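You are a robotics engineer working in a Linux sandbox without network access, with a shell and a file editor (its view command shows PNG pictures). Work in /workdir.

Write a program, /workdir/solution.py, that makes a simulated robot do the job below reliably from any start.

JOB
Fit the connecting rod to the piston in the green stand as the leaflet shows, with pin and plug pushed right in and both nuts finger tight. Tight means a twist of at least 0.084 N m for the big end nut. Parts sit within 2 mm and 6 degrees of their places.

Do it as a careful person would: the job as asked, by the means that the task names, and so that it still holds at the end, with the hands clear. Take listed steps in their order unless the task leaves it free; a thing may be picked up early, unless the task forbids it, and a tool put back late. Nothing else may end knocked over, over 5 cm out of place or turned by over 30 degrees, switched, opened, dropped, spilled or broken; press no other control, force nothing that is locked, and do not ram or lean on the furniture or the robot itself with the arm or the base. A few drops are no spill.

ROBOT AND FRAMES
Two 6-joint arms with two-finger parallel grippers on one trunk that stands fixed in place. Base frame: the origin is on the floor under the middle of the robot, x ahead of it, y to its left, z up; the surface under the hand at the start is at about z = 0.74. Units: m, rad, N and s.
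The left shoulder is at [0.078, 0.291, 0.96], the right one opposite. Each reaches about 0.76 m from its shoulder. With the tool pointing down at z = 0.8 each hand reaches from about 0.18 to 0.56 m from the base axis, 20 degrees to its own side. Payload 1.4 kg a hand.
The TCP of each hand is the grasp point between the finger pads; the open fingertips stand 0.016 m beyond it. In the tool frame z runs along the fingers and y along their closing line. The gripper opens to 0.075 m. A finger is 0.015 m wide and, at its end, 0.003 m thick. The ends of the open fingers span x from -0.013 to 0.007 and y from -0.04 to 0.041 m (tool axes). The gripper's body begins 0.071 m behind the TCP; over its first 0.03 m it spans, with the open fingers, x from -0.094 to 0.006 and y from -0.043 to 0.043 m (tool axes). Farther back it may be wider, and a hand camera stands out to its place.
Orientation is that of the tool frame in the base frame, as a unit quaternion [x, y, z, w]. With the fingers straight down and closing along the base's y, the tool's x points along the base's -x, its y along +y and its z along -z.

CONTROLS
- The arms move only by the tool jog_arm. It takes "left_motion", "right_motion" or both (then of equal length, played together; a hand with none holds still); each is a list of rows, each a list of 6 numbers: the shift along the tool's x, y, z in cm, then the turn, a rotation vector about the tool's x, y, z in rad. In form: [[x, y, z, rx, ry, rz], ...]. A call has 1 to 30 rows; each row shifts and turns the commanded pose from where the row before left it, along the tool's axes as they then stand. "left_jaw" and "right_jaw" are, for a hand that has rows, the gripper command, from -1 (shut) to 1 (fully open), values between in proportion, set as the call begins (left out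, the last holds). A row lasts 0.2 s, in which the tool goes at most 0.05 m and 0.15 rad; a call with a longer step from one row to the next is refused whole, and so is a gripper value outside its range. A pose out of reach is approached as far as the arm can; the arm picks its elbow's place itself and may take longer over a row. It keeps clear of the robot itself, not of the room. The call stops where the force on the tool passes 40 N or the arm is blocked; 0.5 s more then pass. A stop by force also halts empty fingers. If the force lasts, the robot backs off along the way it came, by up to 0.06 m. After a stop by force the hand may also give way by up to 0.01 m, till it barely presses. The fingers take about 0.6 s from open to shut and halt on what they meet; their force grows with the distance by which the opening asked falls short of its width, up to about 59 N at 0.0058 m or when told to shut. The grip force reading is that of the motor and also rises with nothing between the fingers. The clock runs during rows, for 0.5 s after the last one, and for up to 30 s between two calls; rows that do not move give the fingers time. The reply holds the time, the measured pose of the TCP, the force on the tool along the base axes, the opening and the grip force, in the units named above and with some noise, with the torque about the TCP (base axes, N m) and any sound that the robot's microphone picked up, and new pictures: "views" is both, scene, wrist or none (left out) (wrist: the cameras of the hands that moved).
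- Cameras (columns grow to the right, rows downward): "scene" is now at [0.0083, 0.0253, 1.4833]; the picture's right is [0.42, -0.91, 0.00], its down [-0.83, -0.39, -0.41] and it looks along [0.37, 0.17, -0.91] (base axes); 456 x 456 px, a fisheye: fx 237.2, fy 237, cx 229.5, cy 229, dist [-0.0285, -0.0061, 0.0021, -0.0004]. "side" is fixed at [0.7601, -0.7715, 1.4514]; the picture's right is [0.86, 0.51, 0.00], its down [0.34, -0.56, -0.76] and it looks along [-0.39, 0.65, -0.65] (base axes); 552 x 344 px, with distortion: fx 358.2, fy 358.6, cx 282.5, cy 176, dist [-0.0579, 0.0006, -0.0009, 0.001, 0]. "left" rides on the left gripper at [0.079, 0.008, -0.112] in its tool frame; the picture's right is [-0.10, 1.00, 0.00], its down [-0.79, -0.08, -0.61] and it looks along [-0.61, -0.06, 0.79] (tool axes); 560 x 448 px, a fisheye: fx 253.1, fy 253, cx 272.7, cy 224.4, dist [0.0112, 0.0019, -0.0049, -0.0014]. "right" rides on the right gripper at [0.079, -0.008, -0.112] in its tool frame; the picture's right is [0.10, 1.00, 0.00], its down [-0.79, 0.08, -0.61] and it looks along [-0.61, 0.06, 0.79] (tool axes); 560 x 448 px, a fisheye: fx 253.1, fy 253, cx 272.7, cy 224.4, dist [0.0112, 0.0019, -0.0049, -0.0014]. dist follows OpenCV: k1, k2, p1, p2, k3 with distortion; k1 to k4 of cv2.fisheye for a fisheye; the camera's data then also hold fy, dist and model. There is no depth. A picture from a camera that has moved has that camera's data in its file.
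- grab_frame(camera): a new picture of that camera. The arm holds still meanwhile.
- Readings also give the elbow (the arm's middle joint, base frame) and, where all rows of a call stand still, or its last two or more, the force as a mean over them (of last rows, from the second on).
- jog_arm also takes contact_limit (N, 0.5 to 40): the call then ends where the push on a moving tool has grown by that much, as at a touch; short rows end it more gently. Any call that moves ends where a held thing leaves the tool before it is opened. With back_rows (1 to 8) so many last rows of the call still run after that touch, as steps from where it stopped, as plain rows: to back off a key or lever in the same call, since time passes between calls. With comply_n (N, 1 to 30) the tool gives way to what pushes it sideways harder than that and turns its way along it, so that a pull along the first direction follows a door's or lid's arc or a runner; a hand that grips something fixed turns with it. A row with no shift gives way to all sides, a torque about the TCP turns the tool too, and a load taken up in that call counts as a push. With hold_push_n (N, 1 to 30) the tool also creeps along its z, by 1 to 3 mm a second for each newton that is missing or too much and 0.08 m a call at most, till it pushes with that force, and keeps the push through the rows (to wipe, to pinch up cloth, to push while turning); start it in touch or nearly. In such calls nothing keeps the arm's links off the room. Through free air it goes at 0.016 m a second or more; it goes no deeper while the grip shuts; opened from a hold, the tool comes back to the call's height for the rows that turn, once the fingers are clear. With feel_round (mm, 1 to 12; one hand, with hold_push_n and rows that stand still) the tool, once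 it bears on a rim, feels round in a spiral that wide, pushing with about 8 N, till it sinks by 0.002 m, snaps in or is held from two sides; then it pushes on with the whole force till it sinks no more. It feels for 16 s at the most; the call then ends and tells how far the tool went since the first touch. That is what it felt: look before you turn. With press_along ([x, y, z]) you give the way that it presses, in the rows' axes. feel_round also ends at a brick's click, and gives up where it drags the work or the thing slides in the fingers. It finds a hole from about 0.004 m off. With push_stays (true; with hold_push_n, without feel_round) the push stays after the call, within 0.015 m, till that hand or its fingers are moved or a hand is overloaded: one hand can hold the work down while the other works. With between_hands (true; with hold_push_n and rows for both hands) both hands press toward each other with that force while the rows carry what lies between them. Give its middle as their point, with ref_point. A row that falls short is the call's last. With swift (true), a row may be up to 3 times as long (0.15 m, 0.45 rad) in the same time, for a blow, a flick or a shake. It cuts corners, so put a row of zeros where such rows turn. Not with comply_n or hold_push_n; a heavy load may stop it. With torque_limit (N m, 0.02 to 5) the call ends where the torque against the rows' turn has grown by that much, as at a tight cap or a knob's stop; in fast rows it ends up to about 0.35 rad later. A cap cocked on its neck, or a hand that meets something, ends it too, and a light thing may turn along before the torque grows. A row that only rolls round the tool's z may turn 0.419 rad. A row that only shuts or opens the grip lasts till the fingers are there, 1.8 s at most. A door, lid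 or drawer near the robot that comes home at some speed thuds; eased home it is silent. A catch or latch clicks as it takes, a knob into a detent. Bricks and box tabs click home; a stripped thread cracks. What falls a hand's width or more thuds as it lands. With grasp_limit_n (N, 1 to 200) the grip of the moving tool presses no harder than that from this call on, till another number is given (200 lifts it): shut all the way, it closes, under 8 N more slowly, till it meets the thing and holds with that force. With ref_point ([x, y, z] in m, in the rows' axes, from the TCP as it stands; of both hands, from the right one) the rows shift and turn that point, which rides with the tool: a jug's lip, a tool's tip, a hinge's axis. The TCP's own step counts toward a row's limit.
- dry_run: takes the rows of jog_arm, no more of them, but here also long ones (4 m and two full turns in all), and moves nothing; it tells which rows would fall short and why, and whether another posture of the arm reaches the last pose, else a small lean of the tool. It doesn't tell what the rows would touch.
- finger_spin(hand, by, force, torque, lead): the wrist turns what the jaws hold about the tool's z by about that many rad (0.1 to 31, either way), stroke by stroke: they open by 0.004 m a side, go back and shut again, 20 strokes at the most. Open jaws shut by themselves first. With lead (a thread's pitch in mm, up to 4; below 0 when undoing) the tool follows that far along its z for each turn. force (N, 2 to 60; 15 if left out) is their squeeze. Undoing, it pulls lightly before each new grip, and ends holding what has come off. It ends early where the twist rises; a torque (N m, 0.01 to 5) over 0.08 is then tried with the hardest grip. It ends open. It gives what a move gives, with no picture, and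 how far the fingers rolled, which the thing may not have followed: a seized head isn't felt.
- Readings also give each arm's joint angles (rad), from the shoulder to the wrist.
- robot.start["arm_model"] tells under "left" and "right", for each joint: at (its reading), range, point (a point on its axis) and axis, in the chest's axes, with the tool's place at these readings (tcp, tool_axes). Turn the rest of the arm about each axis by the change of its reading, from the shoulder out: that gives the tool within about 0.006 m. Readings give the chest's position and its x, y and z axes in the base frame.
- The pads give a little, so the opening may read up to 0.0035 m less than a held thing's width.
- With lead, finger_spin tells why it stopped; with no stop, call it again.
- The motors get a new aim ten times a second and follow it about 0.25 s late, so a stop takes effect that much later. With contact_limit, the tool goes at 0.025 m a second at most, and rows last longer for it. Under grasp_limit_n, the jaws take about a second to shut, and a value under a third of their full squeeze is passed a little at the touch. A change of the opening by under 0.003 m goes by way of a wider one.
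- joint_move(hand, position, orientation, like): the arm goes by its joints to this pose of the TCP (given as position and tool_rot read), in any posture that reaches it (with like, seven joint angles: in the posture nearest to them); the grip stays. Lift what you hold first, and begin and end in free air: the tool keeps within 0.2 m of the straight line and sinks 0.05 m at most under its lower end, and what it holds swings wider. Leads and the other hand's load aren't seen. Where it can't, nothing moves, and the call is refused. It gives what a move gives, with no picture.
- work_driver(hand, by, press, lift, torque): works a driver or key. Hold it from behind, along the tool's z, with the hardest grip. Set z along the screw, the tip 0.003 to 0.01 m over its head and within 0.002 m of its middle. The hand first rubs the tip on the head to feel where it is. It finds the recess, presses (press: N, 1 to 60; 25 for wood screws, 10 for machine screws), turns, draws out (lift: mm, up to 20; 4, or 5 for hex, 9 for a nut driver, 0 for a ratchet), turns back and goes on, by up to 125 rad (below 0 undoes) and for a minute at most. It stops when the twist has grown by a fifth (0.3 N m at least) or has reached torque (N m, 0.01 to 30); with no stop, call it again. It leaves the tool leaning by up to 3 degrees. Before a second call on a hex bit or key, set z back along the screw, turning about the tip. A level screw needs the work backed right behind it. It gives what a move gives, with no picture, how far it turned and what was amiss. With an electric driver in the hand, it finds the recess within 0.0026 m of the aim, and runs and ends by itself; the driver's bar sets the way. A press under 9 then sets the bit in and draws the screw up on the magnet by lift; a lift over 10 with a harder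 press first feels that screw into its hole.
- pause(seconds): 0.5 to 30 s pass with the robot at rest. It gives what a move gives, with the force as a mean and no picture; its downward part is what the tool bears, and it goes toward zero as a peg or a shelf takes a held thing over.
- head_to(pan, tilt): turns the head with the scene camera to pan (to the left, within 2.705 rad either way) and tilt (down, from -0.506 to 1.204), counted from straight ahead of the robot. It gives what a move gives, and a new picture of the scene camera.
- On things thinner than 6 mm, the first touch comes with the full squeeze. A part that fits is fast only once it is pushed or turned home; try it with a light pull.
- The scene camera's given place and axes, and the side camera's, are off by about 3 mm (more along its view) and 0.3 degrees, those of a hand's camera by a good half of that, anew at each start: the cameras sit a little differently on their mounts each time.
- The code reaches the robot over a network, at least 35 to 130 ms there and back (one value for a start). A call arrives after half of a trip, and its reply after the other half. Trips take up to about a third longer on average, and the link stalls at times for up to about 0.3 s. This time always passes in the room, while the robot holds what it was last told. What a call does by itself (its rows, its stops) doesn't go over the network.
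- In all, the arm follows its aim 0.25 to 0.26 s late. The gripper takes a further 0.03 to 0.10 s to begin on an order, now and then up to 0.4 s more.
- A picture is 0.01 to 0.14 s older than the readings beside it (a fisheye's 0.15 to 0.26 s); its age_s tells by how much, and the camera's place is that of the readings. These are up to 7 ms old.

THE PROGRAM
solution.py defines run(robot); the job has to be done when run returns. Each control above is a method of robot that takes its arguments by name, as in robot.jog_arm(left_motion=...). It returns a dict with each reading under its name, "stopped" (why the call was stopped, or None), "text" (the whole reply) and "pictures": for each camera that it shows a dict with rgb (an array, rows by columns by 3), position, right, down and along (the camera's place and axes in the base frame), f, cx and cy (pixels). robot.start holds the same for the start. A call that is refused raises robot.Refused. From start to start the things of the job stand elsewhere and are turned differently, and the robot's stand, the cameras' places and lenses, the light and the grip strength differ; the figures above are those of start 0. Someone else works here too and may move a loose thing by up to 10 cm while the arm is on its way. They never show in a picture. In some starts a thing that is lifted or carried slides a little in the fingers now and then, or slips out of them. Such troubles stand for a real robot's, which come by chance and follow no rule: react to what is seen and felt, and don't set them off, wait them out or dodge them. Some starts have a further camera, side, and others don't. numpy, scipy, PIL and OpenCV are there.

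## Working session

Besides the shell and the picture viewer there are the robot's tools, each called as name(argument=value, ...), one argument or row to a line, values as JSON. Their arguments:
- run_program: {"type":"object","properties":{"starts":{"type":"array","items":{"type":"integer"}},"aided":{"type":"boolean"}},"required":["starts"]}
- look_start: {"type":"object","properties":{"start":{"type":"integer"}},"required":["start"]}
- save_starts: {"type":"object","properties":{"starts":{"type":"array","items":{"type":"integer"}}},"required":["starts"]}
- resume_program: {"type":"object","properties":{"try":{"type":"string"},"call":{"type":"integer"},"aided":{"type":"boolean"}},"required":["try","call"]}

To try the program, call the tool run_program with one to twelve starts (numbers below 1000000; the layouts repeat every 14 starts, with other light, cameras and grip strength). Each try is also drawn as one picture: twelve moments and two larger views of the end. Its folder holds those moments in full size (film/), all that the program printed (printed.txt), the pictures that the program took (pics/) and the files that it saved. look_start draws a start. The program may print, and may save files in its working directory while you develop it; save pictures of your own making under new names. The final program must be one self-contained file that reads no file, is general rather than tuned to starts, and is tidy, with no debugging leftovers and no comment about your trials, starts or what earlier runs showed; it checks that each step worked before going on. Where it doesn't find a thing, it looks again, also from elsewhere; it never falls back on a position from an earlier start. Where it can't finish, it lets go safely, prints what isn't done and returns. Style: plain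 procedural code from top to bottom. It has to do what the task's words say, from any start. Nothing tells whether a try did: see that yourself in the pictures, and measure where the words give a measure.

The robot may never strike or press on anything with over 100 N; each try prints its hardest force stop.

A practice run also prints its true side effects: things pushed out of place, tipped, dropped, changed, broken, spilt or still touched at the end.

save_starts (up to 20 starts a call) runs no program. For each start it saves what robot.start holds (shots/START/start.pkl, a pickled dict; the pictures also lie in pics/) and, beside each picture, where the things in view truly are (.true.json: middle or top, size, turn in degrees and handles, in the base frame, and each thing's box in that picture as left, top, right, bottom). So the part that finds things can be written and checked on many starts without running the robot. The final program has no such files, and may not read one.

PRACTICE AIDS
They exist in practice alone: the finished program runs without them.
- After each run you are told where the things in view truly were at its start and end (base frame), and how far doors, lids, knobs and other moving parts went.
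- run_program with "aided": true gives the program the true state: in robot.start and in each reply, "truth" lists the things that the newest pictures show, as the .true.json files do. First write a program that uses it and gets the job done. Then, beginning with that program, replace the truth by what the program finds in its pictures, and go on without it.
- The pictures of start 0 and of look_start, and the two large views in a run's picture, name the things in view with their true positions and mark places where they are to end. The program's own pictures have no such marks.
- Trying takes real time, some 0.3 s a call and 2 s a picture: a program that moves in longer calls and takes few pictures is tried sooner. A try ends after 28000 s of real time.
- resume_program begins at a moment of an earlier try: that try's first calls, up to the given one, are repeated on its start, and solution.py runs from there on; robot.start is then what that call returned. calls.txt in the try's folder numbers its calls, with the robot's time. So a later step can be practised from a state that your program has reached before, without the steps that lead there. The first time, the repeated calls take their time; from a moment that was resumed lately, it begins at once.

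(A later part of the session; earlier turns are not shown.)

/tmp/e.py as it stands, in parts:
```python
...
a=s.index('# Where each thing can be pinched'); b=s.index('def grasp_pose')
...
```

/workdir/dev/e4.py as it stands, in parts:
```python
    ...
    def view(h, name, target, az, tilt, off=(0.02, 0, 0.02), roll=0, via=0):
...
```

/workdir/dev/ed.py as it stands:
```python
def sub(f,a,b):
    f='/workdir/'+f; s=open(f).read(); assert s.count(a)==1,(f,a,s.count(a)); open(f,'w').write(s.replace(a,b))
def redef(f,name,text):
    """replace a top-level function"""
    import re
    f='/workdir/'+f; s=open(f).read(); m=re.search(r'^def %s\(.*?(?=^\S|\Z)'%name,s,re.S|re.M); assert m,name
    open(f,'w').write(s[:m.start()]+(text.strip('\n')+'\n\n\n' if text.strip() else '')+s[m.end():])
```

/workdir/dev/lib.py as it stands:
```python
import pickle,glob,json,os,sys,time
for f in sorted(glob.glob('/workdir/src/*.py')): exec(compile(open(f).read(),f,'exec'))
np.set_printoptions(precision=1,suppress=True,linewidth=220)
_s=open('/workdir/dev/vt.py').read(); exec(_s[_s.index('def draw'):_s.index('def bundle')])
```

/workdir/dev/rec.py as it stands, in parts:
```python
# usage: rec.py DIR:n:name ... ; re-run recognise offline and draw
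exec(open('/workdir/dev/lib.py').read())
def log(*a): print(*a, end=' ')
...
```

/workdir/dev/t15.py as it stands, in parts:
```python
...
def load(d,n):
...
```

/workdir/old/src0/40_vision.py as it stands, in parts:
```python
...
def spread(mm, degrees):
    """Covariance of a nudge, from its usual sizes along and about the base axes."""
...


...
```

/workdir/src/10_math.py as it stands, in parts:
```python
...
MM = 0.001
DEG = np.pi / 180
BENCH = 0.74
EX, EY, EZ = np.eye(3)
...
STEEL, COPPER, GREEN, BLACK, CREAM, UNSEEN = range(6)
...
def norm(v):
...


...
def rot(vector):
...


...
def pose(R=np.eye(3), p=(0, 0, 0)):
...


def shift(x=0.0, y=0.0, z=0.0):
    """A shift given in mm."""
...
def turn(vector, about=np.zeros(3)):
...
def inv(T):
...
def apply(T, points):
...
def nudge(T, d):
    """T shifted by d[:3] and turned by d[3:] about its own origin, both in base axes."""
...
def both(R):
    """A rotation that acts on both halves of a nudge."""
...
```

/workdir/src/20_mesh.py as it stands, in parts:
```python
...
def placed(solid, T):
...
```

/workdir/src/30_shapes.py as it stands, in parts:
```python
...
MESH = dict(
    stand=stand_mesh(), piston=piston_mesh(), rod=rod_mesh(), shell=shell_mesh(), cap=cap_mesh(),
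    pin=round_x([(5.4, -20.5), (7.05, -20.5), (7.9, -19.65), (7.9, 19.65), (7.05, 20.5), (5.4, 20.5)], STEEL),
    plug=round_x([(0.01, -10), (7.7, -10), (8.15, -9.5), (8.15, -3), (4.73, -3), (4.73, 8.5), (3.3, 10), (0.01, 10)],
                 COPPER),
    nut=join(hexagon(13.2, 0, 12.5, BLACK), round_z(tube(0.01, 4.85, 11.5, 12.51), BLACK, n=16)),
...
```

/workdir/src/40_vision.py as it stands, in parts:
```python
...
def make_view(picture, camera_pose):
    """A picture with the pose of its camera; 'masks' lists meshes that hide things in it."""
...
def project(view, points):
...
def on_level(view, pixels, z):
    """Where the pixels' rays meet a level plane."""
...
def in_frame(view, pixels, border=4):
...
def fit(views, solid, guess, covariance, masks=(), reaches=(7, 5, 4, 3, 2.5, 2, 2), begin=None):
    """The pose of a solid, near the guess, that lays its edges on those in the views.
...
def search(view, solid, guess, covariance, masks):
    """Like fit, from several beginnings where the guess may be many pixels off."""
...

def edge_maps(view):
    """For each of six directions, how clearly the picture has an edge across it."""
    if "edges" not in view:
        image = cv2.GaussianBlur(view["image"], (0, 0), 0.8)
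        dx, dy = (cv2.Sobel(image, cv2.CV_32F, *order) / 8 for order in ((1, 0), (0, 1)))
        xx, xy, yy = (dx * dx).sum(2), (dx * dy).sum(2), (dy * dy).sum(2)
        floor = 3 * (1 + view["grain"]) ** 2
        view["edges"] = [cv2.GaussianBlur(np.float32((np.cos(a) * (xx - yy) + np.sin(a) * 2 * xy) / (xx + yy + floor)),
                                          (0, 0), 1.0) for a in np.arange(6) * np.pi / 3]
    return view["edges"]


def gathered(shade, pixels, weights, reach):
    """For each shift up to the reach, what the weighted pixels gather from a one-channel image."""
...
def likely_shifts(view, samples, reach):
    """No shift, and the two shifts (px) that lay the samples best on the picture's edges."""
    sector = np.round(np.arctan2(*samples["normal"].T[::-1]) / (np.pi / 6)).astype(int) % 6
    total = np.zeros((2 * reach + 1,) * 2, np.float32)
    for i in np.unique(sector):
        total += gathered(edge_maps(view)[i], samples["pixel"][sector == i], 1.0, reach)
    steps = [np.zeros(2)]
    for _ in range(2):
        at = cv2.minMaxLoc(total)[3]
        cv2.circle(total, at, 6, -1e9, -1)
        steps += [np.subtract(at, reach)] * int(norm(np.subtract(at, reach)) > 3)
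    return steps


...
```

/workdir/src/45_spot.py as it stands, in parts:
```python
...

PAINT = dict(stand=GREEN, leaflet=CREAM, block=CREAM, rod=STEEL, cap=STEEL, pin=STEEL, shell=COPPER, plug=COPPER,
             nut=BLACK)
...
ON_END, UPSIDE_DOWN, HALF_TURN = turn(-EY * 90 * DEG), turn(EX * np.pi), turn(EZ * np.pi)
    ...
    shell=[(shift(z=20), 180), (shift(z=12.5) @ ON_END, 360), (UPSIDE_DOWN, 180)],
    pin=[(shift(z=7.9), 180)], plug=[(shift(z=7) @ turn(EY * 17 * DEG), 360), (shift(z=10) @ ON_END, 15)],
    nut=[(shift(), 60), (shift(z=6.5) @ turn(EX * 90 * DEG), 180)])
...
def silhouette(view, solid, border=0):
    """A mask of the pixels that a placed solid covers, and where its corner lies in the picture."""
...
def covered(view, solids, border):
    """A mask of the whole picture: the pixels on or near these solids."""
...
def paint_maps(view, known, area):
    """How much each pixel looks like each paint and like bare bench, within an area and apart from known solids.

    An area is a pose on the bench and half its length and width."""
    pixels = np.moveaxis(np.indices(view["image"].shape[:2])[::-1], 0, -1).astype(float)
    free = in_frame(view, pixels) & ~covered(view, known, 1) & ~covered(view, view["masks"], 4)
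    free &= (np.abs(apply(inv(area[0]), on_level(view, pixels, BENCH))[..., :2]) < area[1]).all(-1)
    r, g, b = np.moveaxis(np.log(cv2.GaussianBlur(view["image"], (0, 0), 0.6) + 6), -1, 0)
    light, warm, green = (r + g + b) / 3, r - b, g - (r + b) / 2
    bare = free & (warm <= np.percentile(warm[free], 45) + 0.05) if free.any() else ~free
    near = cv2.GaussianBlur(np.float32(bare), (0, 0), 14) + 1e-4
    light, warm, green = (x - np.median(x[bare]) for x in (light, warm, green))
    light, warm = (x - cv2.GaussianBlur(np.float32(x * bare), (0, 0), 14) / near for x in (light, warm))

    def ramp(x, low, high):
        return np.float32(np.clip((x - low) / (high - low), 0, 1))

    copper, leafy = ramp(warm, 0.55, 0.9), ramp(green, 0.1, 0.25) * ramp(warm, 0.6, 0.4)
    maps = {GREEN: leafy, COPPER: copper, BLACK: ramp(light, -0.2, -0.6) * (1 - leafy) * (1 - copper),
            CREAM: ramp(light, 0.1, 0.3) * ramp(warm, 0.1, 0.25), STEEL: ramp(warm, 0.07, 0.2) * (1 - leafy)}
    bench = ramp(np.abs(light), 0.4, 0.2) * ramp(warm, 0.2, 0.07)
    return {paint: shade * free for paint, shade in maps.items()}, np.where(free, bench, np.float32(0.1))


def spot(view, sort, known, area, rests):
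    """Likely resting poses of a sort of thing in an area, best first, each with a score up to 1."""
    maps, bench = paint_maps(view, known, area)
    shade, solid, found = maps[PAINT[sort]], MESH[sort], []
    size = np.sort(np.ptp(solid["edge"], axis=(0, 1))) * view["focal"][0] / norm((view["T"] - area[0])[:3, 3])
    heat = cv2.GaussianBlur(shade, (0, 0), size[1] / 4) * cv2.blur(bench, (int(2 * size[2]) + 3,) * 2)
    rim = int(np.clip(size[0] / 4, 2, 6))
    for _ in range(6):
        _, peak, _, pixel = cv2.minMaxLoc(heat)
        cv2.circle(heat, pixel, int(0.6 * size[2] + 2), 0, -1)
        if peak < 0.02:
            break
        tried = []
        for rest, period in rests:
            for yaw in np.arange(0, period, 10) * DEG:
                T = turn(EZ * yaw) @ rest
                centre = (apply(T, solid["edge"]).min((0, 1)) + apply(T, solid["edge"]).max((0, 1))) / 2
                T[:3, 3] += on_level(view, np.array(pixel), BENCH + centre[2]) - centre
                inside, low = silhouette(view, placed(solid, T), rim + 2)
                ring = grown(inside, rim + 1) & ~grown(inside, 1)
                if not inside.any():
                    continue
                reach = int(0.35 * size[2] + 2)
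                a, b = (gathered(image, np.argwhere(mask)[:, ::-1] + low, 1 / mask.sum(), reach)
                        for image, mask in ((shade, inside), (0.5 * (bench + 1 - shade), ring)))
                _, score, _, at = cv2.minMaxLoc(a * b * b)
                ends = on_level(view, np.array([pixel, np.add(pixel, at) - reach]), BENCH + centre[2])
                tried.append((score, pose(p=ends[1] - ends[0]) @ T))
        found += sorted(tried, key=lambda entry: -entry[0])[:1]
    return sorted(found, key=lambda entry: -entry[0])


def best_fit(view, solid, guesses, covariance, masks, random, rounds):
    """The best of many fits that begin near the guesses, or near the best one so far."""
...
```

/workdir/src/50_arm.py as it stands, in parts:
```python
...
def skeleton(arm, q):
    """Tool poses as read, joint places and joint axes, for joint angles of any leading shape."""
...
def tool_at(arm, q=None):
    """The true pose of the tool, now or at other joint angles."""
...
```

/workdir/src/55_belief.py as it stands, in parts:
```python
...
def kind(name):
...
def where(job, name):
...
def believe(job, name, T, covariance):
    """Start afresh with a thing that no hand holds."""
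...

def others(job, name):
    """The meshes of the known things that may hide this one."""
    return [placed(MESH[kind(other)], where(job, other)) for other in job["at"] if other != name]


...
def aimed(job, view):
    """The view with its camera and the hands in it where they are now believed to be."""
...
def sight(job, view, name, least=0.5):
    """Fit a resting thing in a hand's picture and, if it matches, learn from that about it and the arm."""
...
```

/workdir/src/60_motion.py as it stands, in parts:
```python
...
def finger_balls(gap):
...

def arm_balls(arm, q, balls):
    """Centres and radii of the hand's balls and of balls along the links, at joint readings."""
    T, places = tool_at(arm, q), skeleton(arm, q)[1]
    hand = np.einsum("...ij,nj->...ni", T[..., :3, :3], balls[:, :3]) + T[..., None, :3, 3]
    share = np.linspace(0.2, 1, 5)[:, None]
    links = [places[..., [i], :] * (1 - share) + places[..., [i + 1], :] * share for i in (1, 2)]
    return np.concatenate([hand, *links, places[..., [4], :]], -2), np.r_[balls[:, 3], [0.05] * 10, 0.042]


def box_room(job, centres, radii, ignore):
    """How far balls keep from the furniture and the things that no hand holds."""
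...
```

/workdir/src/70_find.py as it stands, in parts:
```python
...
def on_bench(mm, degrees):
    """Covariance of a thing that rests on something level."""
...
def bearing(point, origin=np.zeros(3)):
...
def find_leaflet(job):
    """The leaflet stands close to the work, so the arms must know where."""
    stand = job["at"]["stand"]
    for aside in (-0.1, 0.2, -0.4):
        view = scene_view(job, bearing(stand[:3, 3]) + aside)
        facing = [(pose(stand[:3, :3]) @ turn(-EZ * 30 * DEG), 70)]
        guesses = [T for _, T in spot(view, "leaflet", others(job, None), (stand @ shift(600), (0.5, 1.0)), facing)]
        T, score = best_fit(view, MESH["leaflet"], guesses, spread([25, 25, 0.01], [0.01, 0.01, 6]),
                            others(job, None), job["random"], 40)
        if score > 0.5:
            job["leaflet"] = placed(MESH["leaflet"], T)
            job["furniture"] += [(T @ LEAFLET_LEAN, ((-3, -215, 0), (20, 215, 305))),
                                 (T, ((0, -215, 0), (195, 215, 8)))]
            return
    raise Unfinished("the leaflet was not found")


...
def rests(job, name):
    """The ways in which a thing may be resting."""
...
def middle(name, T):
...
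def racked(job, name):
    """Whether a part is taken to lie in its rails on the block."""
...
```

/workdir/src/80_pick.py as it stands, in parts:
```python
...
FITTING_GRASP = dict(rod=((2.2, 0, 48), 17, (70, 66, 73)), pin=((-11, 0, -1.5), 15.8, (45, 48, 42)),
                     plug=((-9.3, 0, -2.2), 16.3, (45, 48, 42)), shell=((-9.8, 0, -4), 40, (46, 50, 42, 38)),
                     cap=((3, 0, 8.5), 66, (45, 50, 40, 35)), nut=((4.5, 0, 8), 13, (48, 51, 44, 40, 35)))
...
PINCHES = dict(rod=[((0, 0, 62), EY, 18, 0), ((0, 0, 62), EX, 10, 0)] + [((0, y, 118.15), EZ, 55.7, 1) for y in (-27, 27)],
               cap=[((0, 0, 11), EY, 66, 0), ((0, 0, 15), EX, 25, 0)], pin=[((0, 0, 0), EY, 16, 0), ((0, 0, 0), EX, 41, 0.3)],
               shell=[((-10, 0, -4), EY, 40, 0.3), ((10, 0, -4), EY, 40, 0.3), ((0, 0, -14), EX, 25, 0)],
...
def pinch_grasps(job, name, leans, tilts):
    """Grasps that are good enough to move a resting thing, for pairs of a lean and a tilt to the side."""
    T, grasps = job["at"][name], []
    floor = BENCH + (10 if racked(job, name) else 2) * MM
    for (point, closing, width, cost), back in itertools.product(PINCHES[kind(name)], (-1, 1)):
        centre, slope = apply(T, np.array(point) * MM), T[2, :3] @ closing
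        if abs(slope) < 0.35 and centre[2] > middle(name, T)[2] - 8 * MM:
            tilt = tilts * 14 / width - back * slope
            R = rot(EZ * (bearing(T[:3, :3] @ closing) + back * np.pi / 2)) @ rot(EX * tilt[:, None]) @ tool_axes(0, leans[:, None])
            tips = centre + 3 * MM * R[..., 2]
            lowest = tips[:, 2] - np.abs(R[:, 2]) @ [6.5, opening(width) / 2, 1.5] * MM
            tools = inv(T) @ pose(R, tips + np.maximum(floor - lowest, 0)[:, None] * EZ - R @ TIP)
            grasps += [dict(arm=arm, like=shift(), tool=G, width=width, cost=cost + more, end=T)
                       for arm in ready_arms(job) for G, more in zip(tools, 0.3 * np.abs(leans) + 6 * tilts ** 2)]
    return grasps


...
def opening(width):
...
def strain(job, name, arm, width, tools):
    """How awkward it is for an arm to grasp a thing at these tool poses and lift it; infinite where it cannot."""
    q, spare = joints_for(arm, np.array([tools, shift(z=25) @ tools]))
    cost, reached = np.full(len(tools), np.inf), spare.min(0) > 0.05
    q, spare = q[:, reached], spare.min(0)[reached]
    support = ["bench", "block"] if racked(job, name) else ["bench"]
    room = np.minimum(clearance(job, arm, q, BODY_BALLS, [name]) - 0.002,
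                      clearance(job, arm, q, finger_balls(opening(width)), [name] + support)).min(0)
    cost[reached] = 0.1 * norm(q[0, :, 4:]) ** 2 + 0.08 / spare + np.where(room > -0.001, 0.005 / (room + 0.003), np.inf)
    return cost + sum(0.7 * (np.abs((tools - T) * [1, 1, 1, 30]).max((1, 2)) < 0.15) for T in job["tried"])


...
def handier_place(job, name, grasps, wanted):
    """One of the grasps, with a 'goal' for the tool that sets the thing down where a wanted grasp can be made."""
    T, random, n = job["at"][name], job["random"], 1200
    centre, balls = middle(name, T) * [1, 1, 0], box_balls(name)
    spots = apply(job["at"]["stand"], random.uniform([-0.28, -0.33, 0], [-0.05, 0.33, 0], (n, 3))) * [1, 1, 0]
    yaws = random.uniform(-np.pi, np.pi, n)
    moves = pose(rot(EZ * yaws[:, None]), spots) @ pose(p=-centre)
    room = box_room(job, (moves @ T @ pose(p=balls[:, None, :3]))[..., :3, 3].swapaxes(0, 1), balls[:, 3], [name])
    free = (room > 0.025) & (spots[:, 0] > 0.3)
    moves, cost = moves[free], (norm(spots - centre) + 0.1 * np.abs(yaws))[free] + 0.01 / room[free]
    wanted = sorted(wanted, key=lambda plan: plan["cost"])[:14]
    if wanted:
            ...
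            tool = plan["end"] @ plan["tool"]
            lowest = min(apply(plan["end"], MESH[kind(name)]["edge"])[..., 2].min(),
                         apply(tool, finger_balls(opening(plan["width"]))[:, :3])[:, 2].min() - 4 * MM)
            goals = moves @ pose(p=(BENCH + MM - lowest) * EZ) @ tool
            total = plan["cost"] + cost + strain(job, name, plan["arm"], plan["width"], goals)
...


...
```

View /workdir/v/a.png

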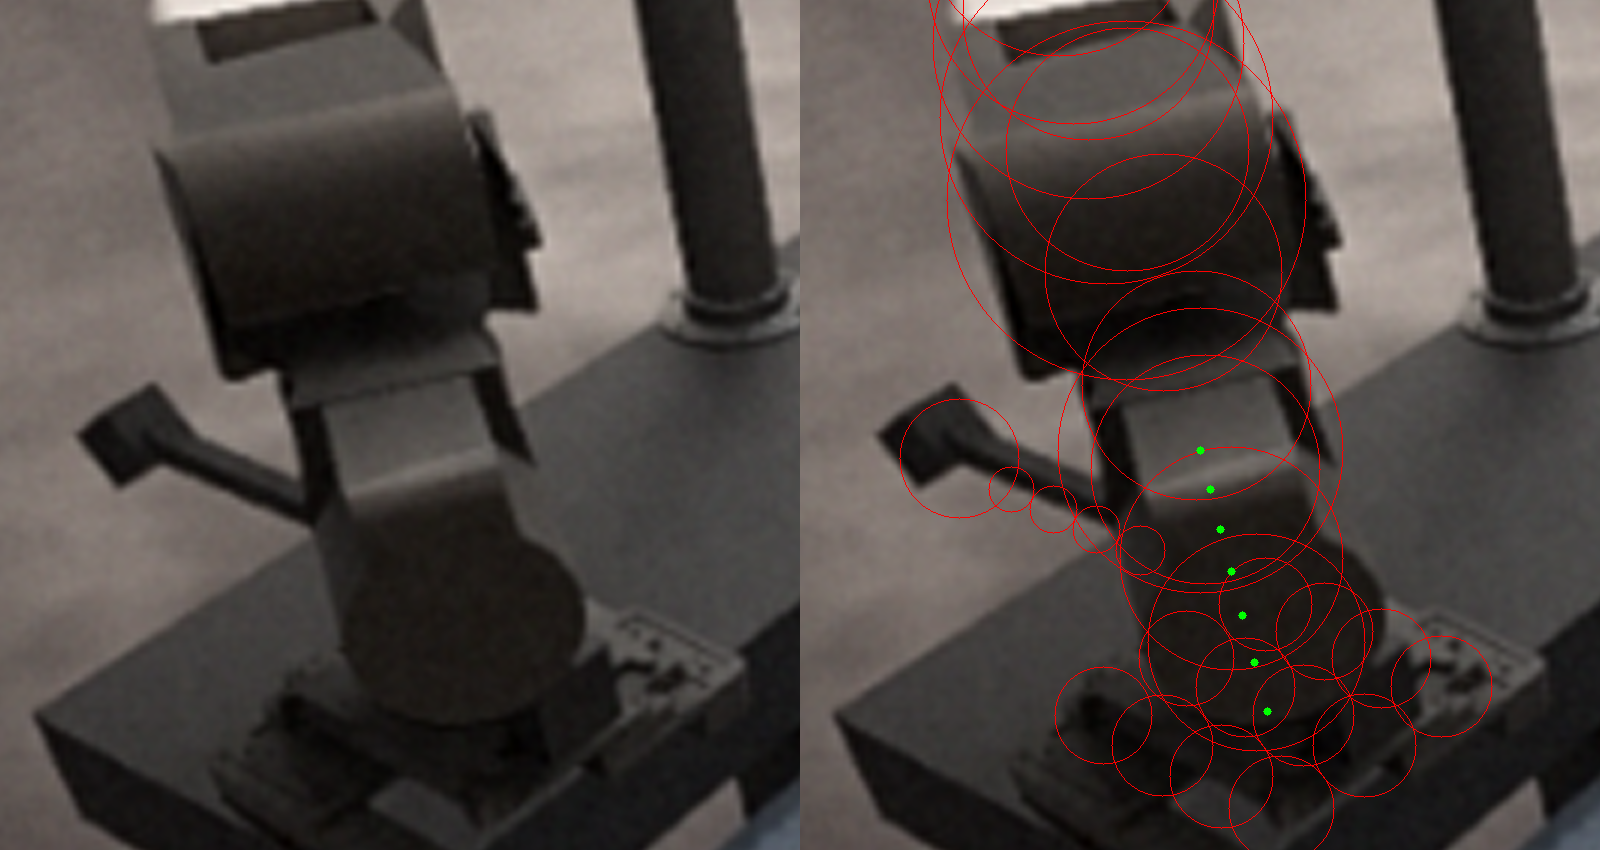

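```bash
cd /workdir; python3 - <<'E'
exec(open('dev/ed.py').read())
redef('src/60_motion.py','arm_balls','''
def arm_balls(arm, q, balls):
    """Centres and radii of the hand's balls, of balls along the links, and of the motor that juts from the wrist."""
    T, (_, places, axes) = tool_at(arm, q), skeleton(arm, q)
    hand = np.einsum("...ij,nj->...ni", T[..., :3, :3], balls[:, :3]) + T[..., None, :3, 3]
    share = np.linspace(0.2, 1, 5)[:, None]
    links = [places[..., [i], :] * (1 - share) + places[..., [i + 1], :] * share for i in (1, 2)]
    motor = places[..., [4], :] - axes[..., [4], :] * np.array([[0], [0.04], [0.075]])
    return np.concatenate([hand, *links, motor], -2), np.r_[balls[:, 3], [0.05] * 10, [0.04] * 3]
''')
sub('src/80_pick.py','plug=((-9.3, 0, -2.2)','plug=((-9.7, 0, -1.2)')
sub('src/45_spot.py','pin=[(shift(z=7.9), 180)], plug=[(shift(z=7) @ turn(EY * 17 * DEG), 360), (shift(z=10) @ ON_END, 15)],',
 'pin=[(shift(z=7.9), 180), (shift(z=20.5) @ ON_END, 15)],\n    plug=[(shift(z=7) @ turn(EY * 17 * DEG), 360), (shift(z=10) @ ON_END, 15)],')
sub('src/45_spot.py','on_level(view, pixels, BENCH))','on_level(view, pixels, area[0][2, 3]))')
sub('src/45_spot.py','An area is a pose on the bench and','An area is a pose on something level and')
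sub('src/45_spot.py','on_level(view, np.array(pixel), BENCH + centre[2])','on_level(view, np.array(pixel), level + centre[2])')
sub('src/45_spot.py','reach]), BENCH + centre[2])','reach]), level + centre[2])')
sub('src/45_spot.py','''    shade, solid, found = maps[PAINT[sort]], MESH[sort], []
''','''    solid, level, found = MESH[sort], area[0][2, 3], []
    shade = maps[BLACK if level > BENCH + 0.005 and PAINT[sort] != COPPER else PAINT[sort]]  # steel is dark on the block
''')
sub('src/45_spot.py','cap=STEEL, pin=STEEL','cap=STEEL, pin=CREAM')
redef('src/40_vision.py','edge_maps','''
def edge_maps(view):
    """The cosine and sine of twice the direction of the picture's edges, scaled by how clear they are."""
    if "edges" not in view:
        image = cv2.GaussianBlur(view["image"], (0, 0), 0.8)
        dx, dy = (cv2.Sobel(image, cv2.CV_32F, *order) / 8 for order in ((1, 0), (0, 1)))
        xx, xy, yy = (dx * dx).sum(2), (dx * dy).sum(2), (dy * dy).sum(2)
        floor = 3 * (1 + view["grain"]) ** 2
        view["edges"] = [cv2.GaussianBlur(np.float32(x / (xx + yy + floor)), (0, 0), 1.0) for x in (xx - yy, 2 * xy)]
    return view["edges"]
''')
sub('src/40_vision.py','''    sector = np.round(np.arctan2(*samples["normal"].T[::-1]) / (np.pi / 6)).astype(int) % 6
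    total = np.zeros((2 * reach + 1,) * 2, np.float32)
    for i in np.unique(sector):
        total += gathered(edge_maps(view)[i], samples["pixel"][sector == i], 1.0, reach)
''','''    x, y = samples["normal"].T
    total = sum(gathered(shade, samples["pixel"], weights, reach)
                for shade, weights in zip(edge_maps(view), (x * x - y * y, 2 * x * y)))
''')
redef('src/70_find.py','recognise','''
def lowest(name, T):
    return apply(T, MESH[kind(name)]["edge"])[..., 2].min()


def resting_fit(job, view, name, area, support=None):
    """The best pose of a thing that rests in an area, on the bench or on a support, and how well it matches."""
    sort, random, fallen = kind(name), job["random"], name in job["fallen"]
    known, slack = others(job, name, support) + [job["leaflet"]], spread([3, 3, 1.5], [0.01, 0.01, 8])
    spotted = [T for score, T in spot(view, sort, known, area, rests(job, name))[:2] if score > 0.15]
    if not spotted:
        return None, 0
    guesses = [turn(EZ * yaw * DEG, middle(name, T)) @ T for T in spotted
               for yaw in ((0, -20, 20, 45, 70, 90, 110, 135) if sort in ("shell", "nut") else (0,))]
    T, score = best_fit(view, MESH[sort], guesses, slack, known, random, 3)
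    if score < 0.7:
        guesses = [search(view, MESH[sort], guess, 4 * slack, known)[0] for guess in spotted]
        T, score = best_fit(view, MESH[sort], [T] + guesses, slack, known, random, 8)
    if score < 0.6 and fallen:
        leaning, better = best_fit(view, MESH[sort], [T], spread(2, 9), known, random, 20)
        T, score = (leaning, better) if better > score + 0.12 else (T, score)
    return pose(T[:3, :3], on_level(view, project(view, T[:3, 3]), T[2, 3] + area[0][2, 3] - lowest(name, T))), score


def recognise(job, view, name, reach):
    """Find a loose thing anew in a hand's picture, within a reach of where it was believed to be."""
    sort, fallen = kind(name), name in job["fallen"]
    places = [((pose(p=[*middle(name, job["at"][name])[:2], BENCH]), (reach, reach)), None)]
    for support, height, size in (("block", 9, (0.03, 0.075)), ("stand", 13, (0.042, 0.072))):
        if fallen and name != support and support in job["at"] and norm((job["at"][support] - job["at"][name])[:2, 3]) < 0.15:
            sight(job, view, support)
            places.append(((job["at"][support] @ shift(z=height), size), support))
    T, score = max((resting_fit(job, view, name, *place) for place in places), key=lambda found: found[1])
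    log('recognise', name, len(places), score)
    if score < 0.45:
        return False
    if sort in ("block", "pin") and T[:3, 0] @ job["at"]["stand"][:3, 0] < 0:
        T = T @ HALF_TURN
    rocking = dict(shell=[3, 0, 0], plug=[0, 8, 0]).get(sort, 0)
    believe(job, name, T, on_bench(2, 3) + spread(0, rocking, both(T[:3, :3])) + fallen * spread(1, 1.5))
    return sight(job, view, name, 0.45)
''')
sub('src/55_belief.py','''def others(job, name):
    """The meshes of the known things that may hide this one."""
    return [placed(MESH[kind(other)], where(job, other)) for other in job["at"] if other != name]''','''def others(job, *names):
    """The meshes of the known things, apart from these."""
    return [placed(MESH[kind(other)], where(job, other)) for other in job["at"] if other not in names]''')
s=open('src/70_find.py').read().replace('others(job, None)','others(job)'); open('src/70_find.py','w').write(s)
sub('src/80_pick.py','floor = BENCH + (10 if racked(job, name) else 2) * MM','floor = lowest(name, T) + 3.5 * MM')
sub('src/80_pick.py','''            lowest = tips[:, 2] - np.abs''','''            bottom = tips[:, 2] - np.abs''')
sub('src/80_pick.py','floor - lowest, 0)','floor - bottom, 0)')
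sub('src/80_pick.py','''            lowest = min(apply(plan["end"], MESH[kind(name)]["edge"])[..., 2].min(),
                         apply(tool, finger_balls(opening(plan["width"]))[:, :3])[:, 2].min() - 4 * MM)
            goals = moves @ pose(p=(BENCH + MM - lowest) * EZ) @ tool''','''            fingers = apply(tool, finger_balls(opening(plan["width"]))[:, :3])
            bottom = min(lowest(name, plan["end"]), fingers[:, 2].min() - 4 * MM)
            goals = moves @ pose(p=(BENCH + MM - bottom) * EZ) @ tool''')
sub('src/80_pick.py','support = ["bench", "block"] if racked(job, name) else ["bench"]','support = ["bench", "block"] if lowest(name, job["at"][name]) > BENCH + 0.005 else ["bench"]')
sub('src/80_pick.py','pin=[((0, 0, 0), EY, 16, 0), ((0, 0, 0), EX, 41, 0.3)],','pin=[((0, 0, 0), EX, 41, 0.3)] + [((0, 0, 0), rot(EX * a * DEG) @ EY, 16, 0) for a in range(0, 180, 30)],')
E
python3 dev/rec.py 029_start3:274,279,284:rod 029_start1:549,554:rod 029_start1:468:nut_1 029_start8:540:pin 029_start3:316:pin  029_start10:329,336:pin 029_start8:158,161,185:plug 029_start10:411,427:plug 029_start3:413:plug m=25 size=400x300
```

```text
029_start3 274 recognise rod 1 0.3490518606341819 False 2.6s [ 706.  -216.1  749.3] [ 1. -0.  0.] 103 [([0.7, -0.204, 0.749], -167.0, 90)]
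029_start3 279 recognise rod 1 0.39493527953365615 False 2.1s [ 706.  -216.1  749.3] [ 1. -0.  0.] 103 [([0.7, -0.204, 0.749], -167.0, 90)]
029_start3 284 recognise rod 1 0.6406486704366585 True 1.7s [ 715.1 -210.3  749.6] [ 1. -0.  0.] 103 [([0.7, -0.204, 0.749], -167.0, 90)]
029_start1 549 recognise rod 2 0.44233952697650925 False 4.9s [400.5 -30.3 749.3] [1. 0. 0.] 180 [([0.47, 0.039, 0.756], 153.0, 87)]
029_start1 554 recognise rod 2 0.7587415273556526 True 5.9s [476.1  40.5 755.8] [ 1.  -0.2  0. ] 63 [([0.47, 0.039, 0.756], 153.0, 87)]
029_start1 468 recognise nut 1 3 0.866953210619847 True 3.8s [562.2 -20.3 759.7] [-0.  1.  0.] 53 [([0.684, -0.016, 0.746], 102.0, 0), ([0.453, -0.11, 0.756], -49.0, 0)]
029_start8 540 recognise pin 3 0.6722124586813062 True 1.7s [ 452.3 -132.1  757. ] [0. 0. 1.] -37 [([0.447, -0.135, 0.758], -128.0, 90)]
029_start3 316 recognise pin 3 0 False 0.9s [ 473.3 -318.9  747.9] [0. 0. 1.] 0 [([0.413, -0.312, 0.761], -148.0, 0)]
029_start10 329 recognise pin 2 0.7038690545437373 True 2.4s [620.9 -21.7 760.9] [-0.  0.  1.] 17 [([0.529, -0.057, 0.748], -90.0, 90)]
029_start10 336 recognise pin 2 0.5400520615984048 True 2.4s [528.6 -61.7 747.8] [-0.  0.  1.] -1 [([0.529, -0.057, 0.748], -90.0, 90)]
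029_start8 158 recognise plug 2 0.772136619646526 True 2.6s [565.5 -79.2 748. ] [-0.5  0.1  0.9] 166 [([0.569, -0.087, 0.747], 83.0, 73)]
029_start8 161 recognise plug 2 0.5943339689269372 True 1.9s [573.7 -89.9 747.1] [-0.2 -0.4  0.9] -42 [([0.569, -0.087, 0.747], 83.0, 73)]
029_start8 185 recognise plug 2 0.5745744434187818 True 1.8s [572.4 -85.1 746.7] [-0.3  0.3  0.9] 83 [([0.569, -0.087, 0.747], 83.0, 73)]
029_start10 411 recognise plug 3 0.4765406866233678 True 1.8s [567.9 -41.4 747. ] [-0.3 -0.   1. ] 150 [([0.565, -0.041, 0.747], -104.0, 73)]
029_start10 427 recognise plug 2 0.5773006432642963 True 1.8s [567.5 -46.6 746.9] [-0.3 -0.   1. ] -78 [([0.565, -0.041, 0.747], -104.0, 73)]
029_start3 413 recognise plug 2 0.7060555091653103 True 1.0s [ 490.2 -510.1  747. ] [-0.3 -0.   1. ] -1 [([0.472, -0.498, 0.748], -111.0, 90)]
```

View /workdir/v/a.png

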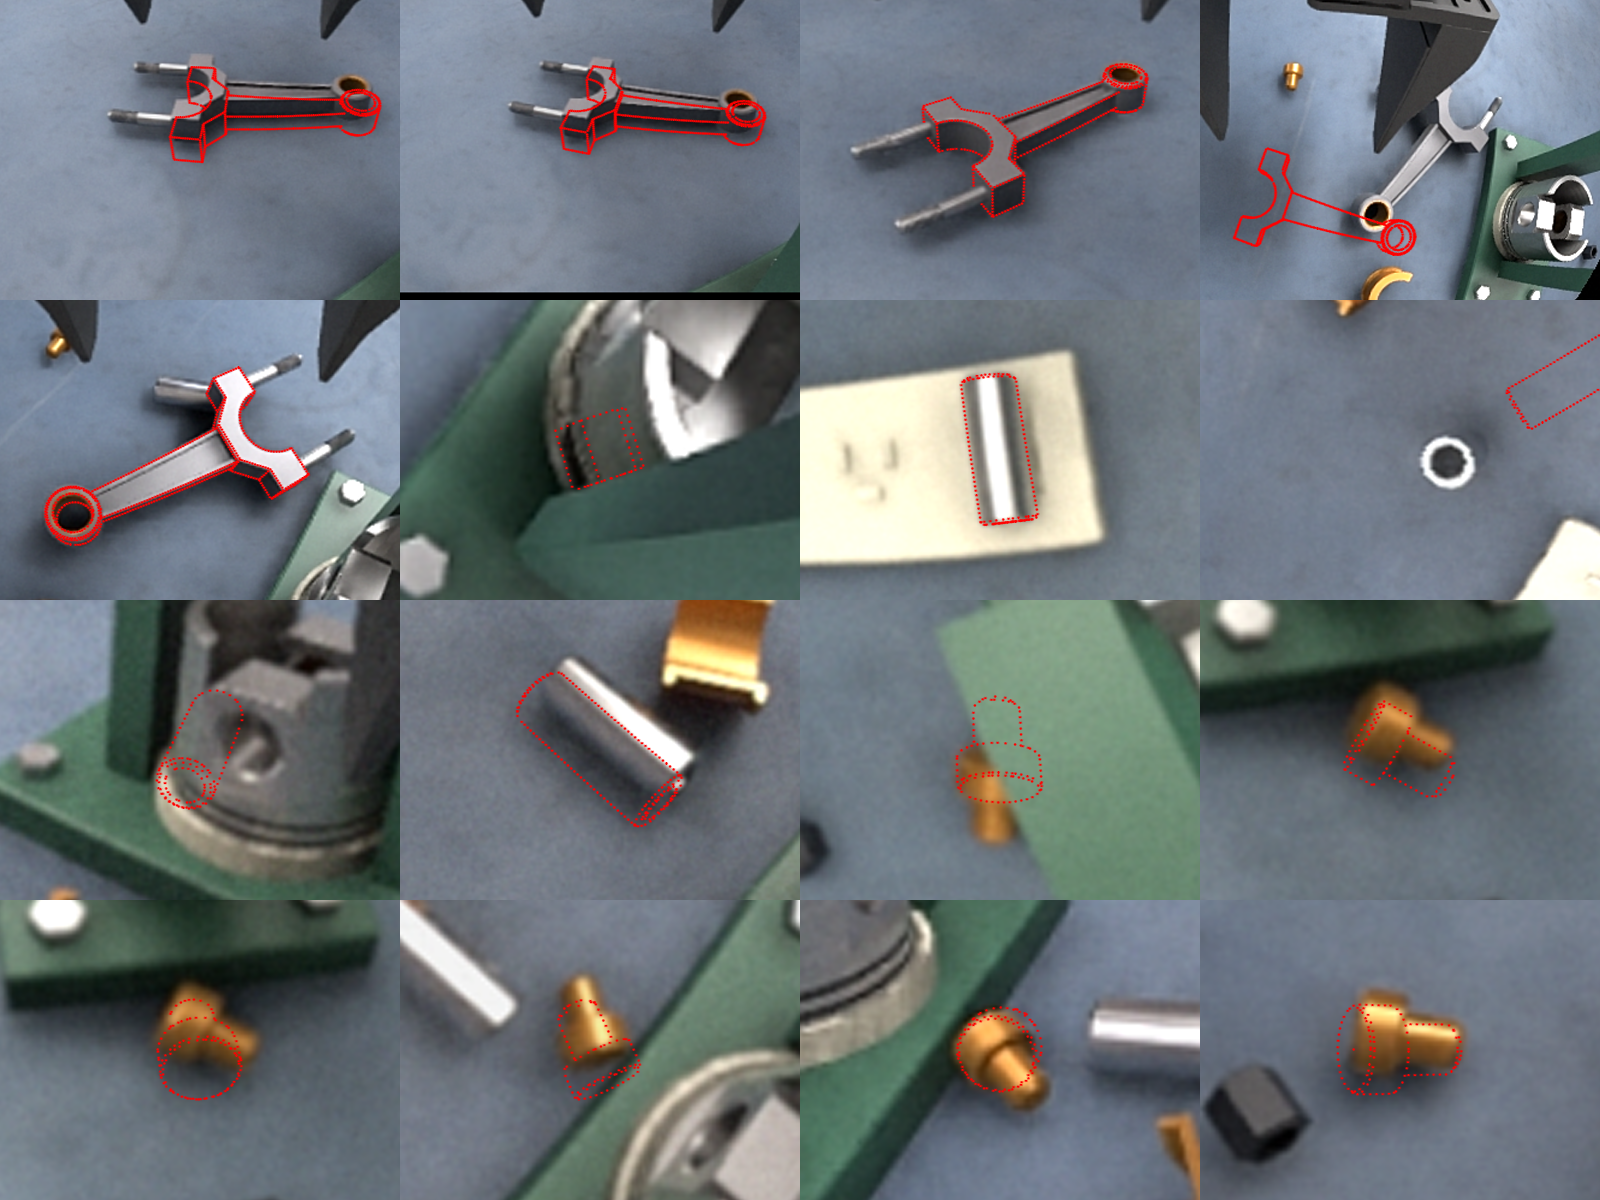

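```bash
cd /workdir; python3 - <<'E'
exec(open('dev/lib.py').read())
ims=[]
for d,n,name in (('029_start3',274,'rod'),('029_start1',549,'rod'),('029_start3',316,'pin'),('029_start10',329,'pin')):
    P=pickle.load(open(f'runs/{d}/p{n:04d}.pkl','rb')); job=P['job']
    hand=[h for h in P['pictures']][0]; v=make_view(P['pictures'][hand],None); v['arm']=job[hand]; aimed(job,v)
    area=(pose(p=[*middle(name, job["at"][name])[:2], BENCH]), (.16,.16)); known=others(job,name)
    maps,b=paint_maps(v,known,area); f=spot(v,name,known,area,rests(job,name))
    print([(round(s,2),middle(name,T)*1e3,round(bearing(T[:3,2])/DEG)) for s,T in f])
    ims.append(np.uint8(255*np.dstack([b,maps[CREAM],maps[STEEL]]))[::-1,::-1])
cv2.imwrite('v/a.png',np.vstack([np.hstack(ims[:2]),np.hstack(ims[2:])]))
E
```

```text
[(0.39, array([ 726.7, -207.3,  749.3]), 110), (0.31, array([ 730.2, -254.4,  749.3]), -90)]
[(0.38, array([454.1,   3. , 767.2]), -130), (0.38, array([451.8,  -3.1, 767.2]), -120), (0.18, array([462. , -43.2, 767.2]), 130)]
[(0.13, array([ 429.6, -323. ,  760.5]), 180), (0.1, array([ 445.5, -426.5,  747.9]), 0), (0.1, array([ 451. , -422.5,  747.9]), 0), (0.07, array([ 438.4, -429.6,  747.9]), 0)]
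[(0.35, array([528.4, -56. , 747.9]), 0), (0.34, array([528.8, -54.8, 747.9]), 0), (0.22, array([538.5, -24. , 747.9]), 0), (0.19, array([535.3, -25.6, 747.9]), 0), (0.12, array([ 678.4, -196.2,  747.9]), 0), (0.03, array([459.8,  -0.1, 747.9]), 0)]
```

View /workdir/v/a.png

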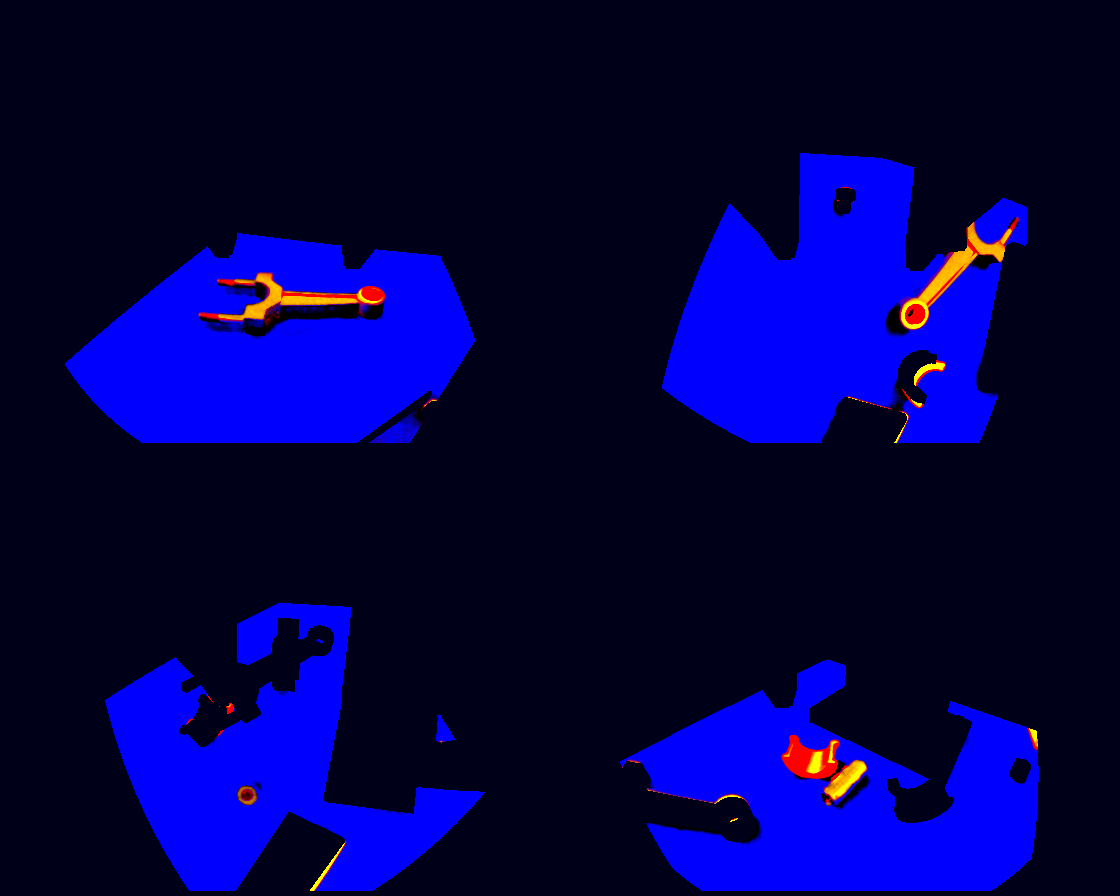

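```bash
cd /workdir; python3 - <<'E'
exec(open('dev/ed.py').read())
sub('src/45_spot.py','cap=STEEL, pin=CREAM','cap=STEEL, pin=STEEL')
redef('src/45_spot.py','paint_maps','''
def paint_maps(view, sort, known, area):
    """How much each pixel looks like a sort of thing and like bare ground, within an area and apart from known solids.

    An area is a pose on the bench or the block and half its length and width."""
    pixels = np.moveaxis(np.indices(view["image"].shape[:2])[::-1], 0, -1).astype(float)
    free = in_frame(view, pixels) & ~covered(view, known, 1) & ~covered(view, view["masks"], 4)
    free &= (np.abs(apply(inv(area[0]), on_level(view, pixels, area[0][2, 3]))[..., :2]) < area[1]).all(-1)
    r, g, b = np.moveaxis(np.log(cv2.GaussianBlur(view["image"], (0, 0), 0.6) + 6), -1, 0)
    light, warm, green = (r + g + b) / 3, r - b, g - (r + b) / 2
    bare = free & (warm <= np.percentile(warm[free], 45) + 0.05) if free.any() else ~free
    near = cv2.GaussianBlur(np.float32(bare), (0, 0), 14) + 1e-4
    light, warm, green = (x - np.median(x[bare]) for x in (light, warm, green))

    def ramp(x, low, high):
        return np.float32(np.clip((x - low) / (high - low), 0, 1))

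    if area[0][2, 3] > BENCH + 0.005:
        shade = np.maximum(ramp(light, -0.15, -0.4), ramp(warm, 0.3, 0.6))
        return shade * free, np.where(free, 1 - shade, np.float32(0.5))
    light, warm = (x - cv2.GaussianBlur(np.float32(x * bare), (0, 0), 14) / near for x in (light, warm))
    copper, leafy = ramp(warm, 0.55, 0.9), ramp(green, 0.1, 0.25) * ramp(warm, 0.6, 0.4)
    shades = {GREEN: leafy, COPPER: copper, BLACK: ramp(light, -0.2, -0.6) * (1 - leafy) * (1 - copper),
              CREAM: ramp(light, 0.1, 0.3) * ramp(warm, 0.1, 0.25), STEEL: ramp(warm, 0.07, 0.2) * (1 - leafy)}
    ground = ramp(np.abs(light), 0.4, 0.2) * ramp(warm, 0.2, 0.07)
    return shades[PAINT[sort]] * free, np.where(free, ground, np.float32(0.1))
''')
sub('src/45_spot.py','''    maps, bench = paint_maps(view, known, area)
    solid, level, found = MESH[sort], area[0][2, 3], []
    shade = maps[BLACK if level > BENCH + 0.005 and PAINT[sort] != COPPER else PAINT[sort]]  # steel is dark on the block
''','''    shade, ground = paint_maps(view, sort, known, area)
    solid, level, found = MESH[sort], area[0][2, 3], []
''')
sub('src/45_spot.py','cv2.blur(bench,','cv2.blur(ground,')
sub('src/45_spot.py','(bench + 1 - shade)','(ground + 1 - shade)')
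redef('src/45_spot.py','best_fit','''
def best_fit(view, solid, guesses, covariance, masks, random, rounds, shade=None):
    """The best of many fits that begin near the guesses, or near the best one so far.

    With a shade, a fit counts for less where it does not lie on that."""
    def tried(guess):
        T, _, score = fit([view], solid, guess, covariance, masks)
        if shade is None:
            return T, score, score
        share = np.sum(shade[covered(view, [placed(solid, T)], 0)]) / (silhouette(view, placed(solid, T))[0].sum() + 1)
        return T, score * min(share / 0.35, 1), score + share

    fits = [tried(T) for T in guesses]
    for _ in range(rounds * bool(fits)):
        fits.append(tried(nudge(max(fits, key=lambda f: f[2])[0], random.multivariate_normal(np.zeros(6), covariance))))
    return max(fits, key=lambda f: f[2], default=(None, 0.0))[:2]
''')
redef('src/70_find.py','resting_fit','''
def resting_fit(job, view, name, area, rest, support=None):
    """The best pose of a thing that rests in this way in an area of the bench or of a support, and its score."""
    sort, solid = kind(name), MESH[kind(name)]
    known, slack = others(job, name, support) + [job["leaflet"]], spread([3, 3, 1.5], [0.01, 0.01, 8])
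    spotted = [T for score, T in spot(view, sort, known, area, [rest])[:2] if score > 0.2]
    if not spotted:
        return None, 0
    shade = paint_maps(view, sort, known, area)[0]

    def turned(yaws):
        return [turn(EZ * yaw * DEG, middle(name, T)) @ T for T in spotted for yaw in yaws]

    guesses = turned((0, -20, 20, 45, 70, 90, 110, 135) if sort in ("shell", "nut") else [0])
    T, score = best_fit(view, solid, guesses, slack, known, job["random"], 3, shade)
    if score < 0.65:
        guesses = [T] + [search(view, solid, guess, 4 * slack, known)[0] for guess in turned((-6, 0, 6))[:3]]
        T, score = best_fit(view, solid, guesses, slack, known, job["random"], 5, shade)
    if 0.3 < score < 0.6 and name in job["fallen"]:
        leaning, better = best_fit(view, solid, [T], spread(2, 9), known, job["random"], 20, shade)
        T, score = (leaning, better - 0.1) if better > score + 0.15 else (T, score)
    return pose(T[:3, :3], on_level(view, project(view, T[:3, 3]), T[2, 3] + area[0][2, 3] - lowest(name, T))), score
''')
redef('src/70_find.py','recognise','''
def recognise(job, view, name, reach):
    """Find a loose thing anew in a hand's picture, within a reach of where it was believed to be."""
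    sort, fallen = kind(name), name in job["fallen"]
    areas = {None: (pose(p=[*middle(name, job["at"][name])[:2], BENCH]), (reach, reach))}
    if fallen and name != "block" and norm((job["at"].get("block", shift()) - job["at"][name])[:2, 3]) < reach + 0.05:
        sight(job, view, "block")
        areas["block"] = (job["at"]["block"] @ shift(z=9), (0.027, 0.071))
    T, score = max((resting_fit(job, view, name, area, rest, support) for support, area in areas.items()
                    for rest in rests(job, name)), key=lambda found: found[1])
    log('recognise', name, len(areas), score)
    if score < 0.45:
        return False
    if sort in ("block", "pin") and T[:3, 0] @ job["at"]["stand"][:3, 0] < 0:
        T = T @ HALF_TURN
    rocking = dict(shell=[3, 0, 0], plug=[0, 8, 0]).get(sort, 0)
    believe(job, name, T, on_bench(2, 3) + spread(0, rocking, both(T[:3, :3])) + fallen * spread(0.7, 1))
    return sight(job, view, name, 0.45)
''')
E
python3 dev/rec.py 029_start3:274,279,284:rod 029_start1:549,554:rod 029_start1:468:nut_1 029_start8:540:pin 029_start3:316:pin  029_start10:329,336:pin 029_start8:158,161,185:plug 029_start10:411,427:plug 029_start3:413:plug m=25 size=400x300
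```

```text
029_start3 274 recognise rod 1 0.6095128280086498 True 2.6s [ 719.5 -210.9  749.5] [ 1. -0.  0.] 103 [([0.7, -0.204, 0.749], -167.0, 90)]
029_start3 279 recognise rod 1 0.6450901704988694 True 2.4s [ 715.8 -210.3  749.4] [ 1. -0.  0.] 103 [([0.7, -0.204, 0.749], -167.0, 90)]
029_start3 284 recognise rod 1 0.6393188521892883 True 1.8s [ 714.9 -210.2  749.6] [ 1. -0.  0.] 103 [([0.7, -0.204, 0.749], -167.0, 90)]
029_start1 549 recognise rod 2 0.6495530510047252 True 9.0s [476.2  41.5 755.1] [ 1.  -0.2  0.1] 62 [([0.47, 0.039, 0.756], 153.0, 87)]
029_start1 554 recognise rod 2 0.6651826549842641 True 10.1s [476.3  40.9 755.8] [ 1.  -0.2  0. ] 62 [([0.47, 0.039, 0.756], 153.0, 87)]
029_start1 468 recognise nut 1 2 0.6721702520778557 True 1.9s [ 454.1 -112.   755.6] [-0.  1.  0.] -157 [([0.684, -0.016, 0.746], 102.0, 0), ([0.453, -0.11, 0.756], -49.0, 0)]
029_start8 540 recognise pin 2 0.5482447895756614 True 3.9s [ 453.3 -131.8  757.3] [-0.  0.  1.] -38 [([0.447, -0.135, 0.758], -128.0, 90)]
029_start3 316 recognise pin 2 0.5580763195424077 True 2.4s [ 429.8 -322.5  760.5] [-1.  0. -0.] -67 [([0.413, -0.312, 0.761], -148.0, 0)]
029_start10 329 Traceback (most recent call last):
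  File "/workdir/dev/rec.py", line 13, in <module>
    t0=time.time(); print(d,n,end=' '); r=recognise(job,v,name,float(o.get('reach',0.16))); T=job['at'][name]
                                          ~~~~~~~~~^^^^^^^^^^^^^^^^^^^^^^^^^^^^^^^^^^^^^^^
  File "/workdir/src/70_find.py", line 162, in recognise
    sight(job, view, "block")
    ~~~~~^^^^^^^^^^^^^^^^^^^^
  File "/workdir/src/55_belief.py", line 123, in sight
    begin = search(view, solid, guess, before + spread(2.5, 0.3, carry), others(job, name))[0]
            ~~~~~~^^^^^^^^^^^^^^^^^^^^^^^^^^^^^^^^^^^^^^^^^^^^^^^^^^^^^^^^^^^^^^^^^^^^^^^^^
  File "/workdir/src/40_vision.py", line 179, in search
    steps = likely_shifts(view, edge_samples(view, placed(solid, guess), masks), int(min(3 * doubt, 60)))
  File "/workdir/src/40_vision.py", line 214, in likely_shifts
    total = sum(gathered(shade, samples["pixel"], weights, reach)
                for shade, weights in zip(edge_maps(view), (x * x - y * y, 2 * x * y)))
  File "/workdir/src/40_vision.py", line 214, in <genexpr>
    total = sum(gathered(shade, samples["pixel"], weights, reach)
                ~~~~~~~~^^^^^^^^^^^^^^^^^^^^^^^^^^^^^^^^^^^^^^^^^
  File "/workdir/src/40_vision.py", line 203, in gathered
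    low = spots.min(0)
    return umr_minimum(a, axis, None, out, keepdims, initial, where)
ValueError: zero-size array to reduction operation minimum which has no identity
```

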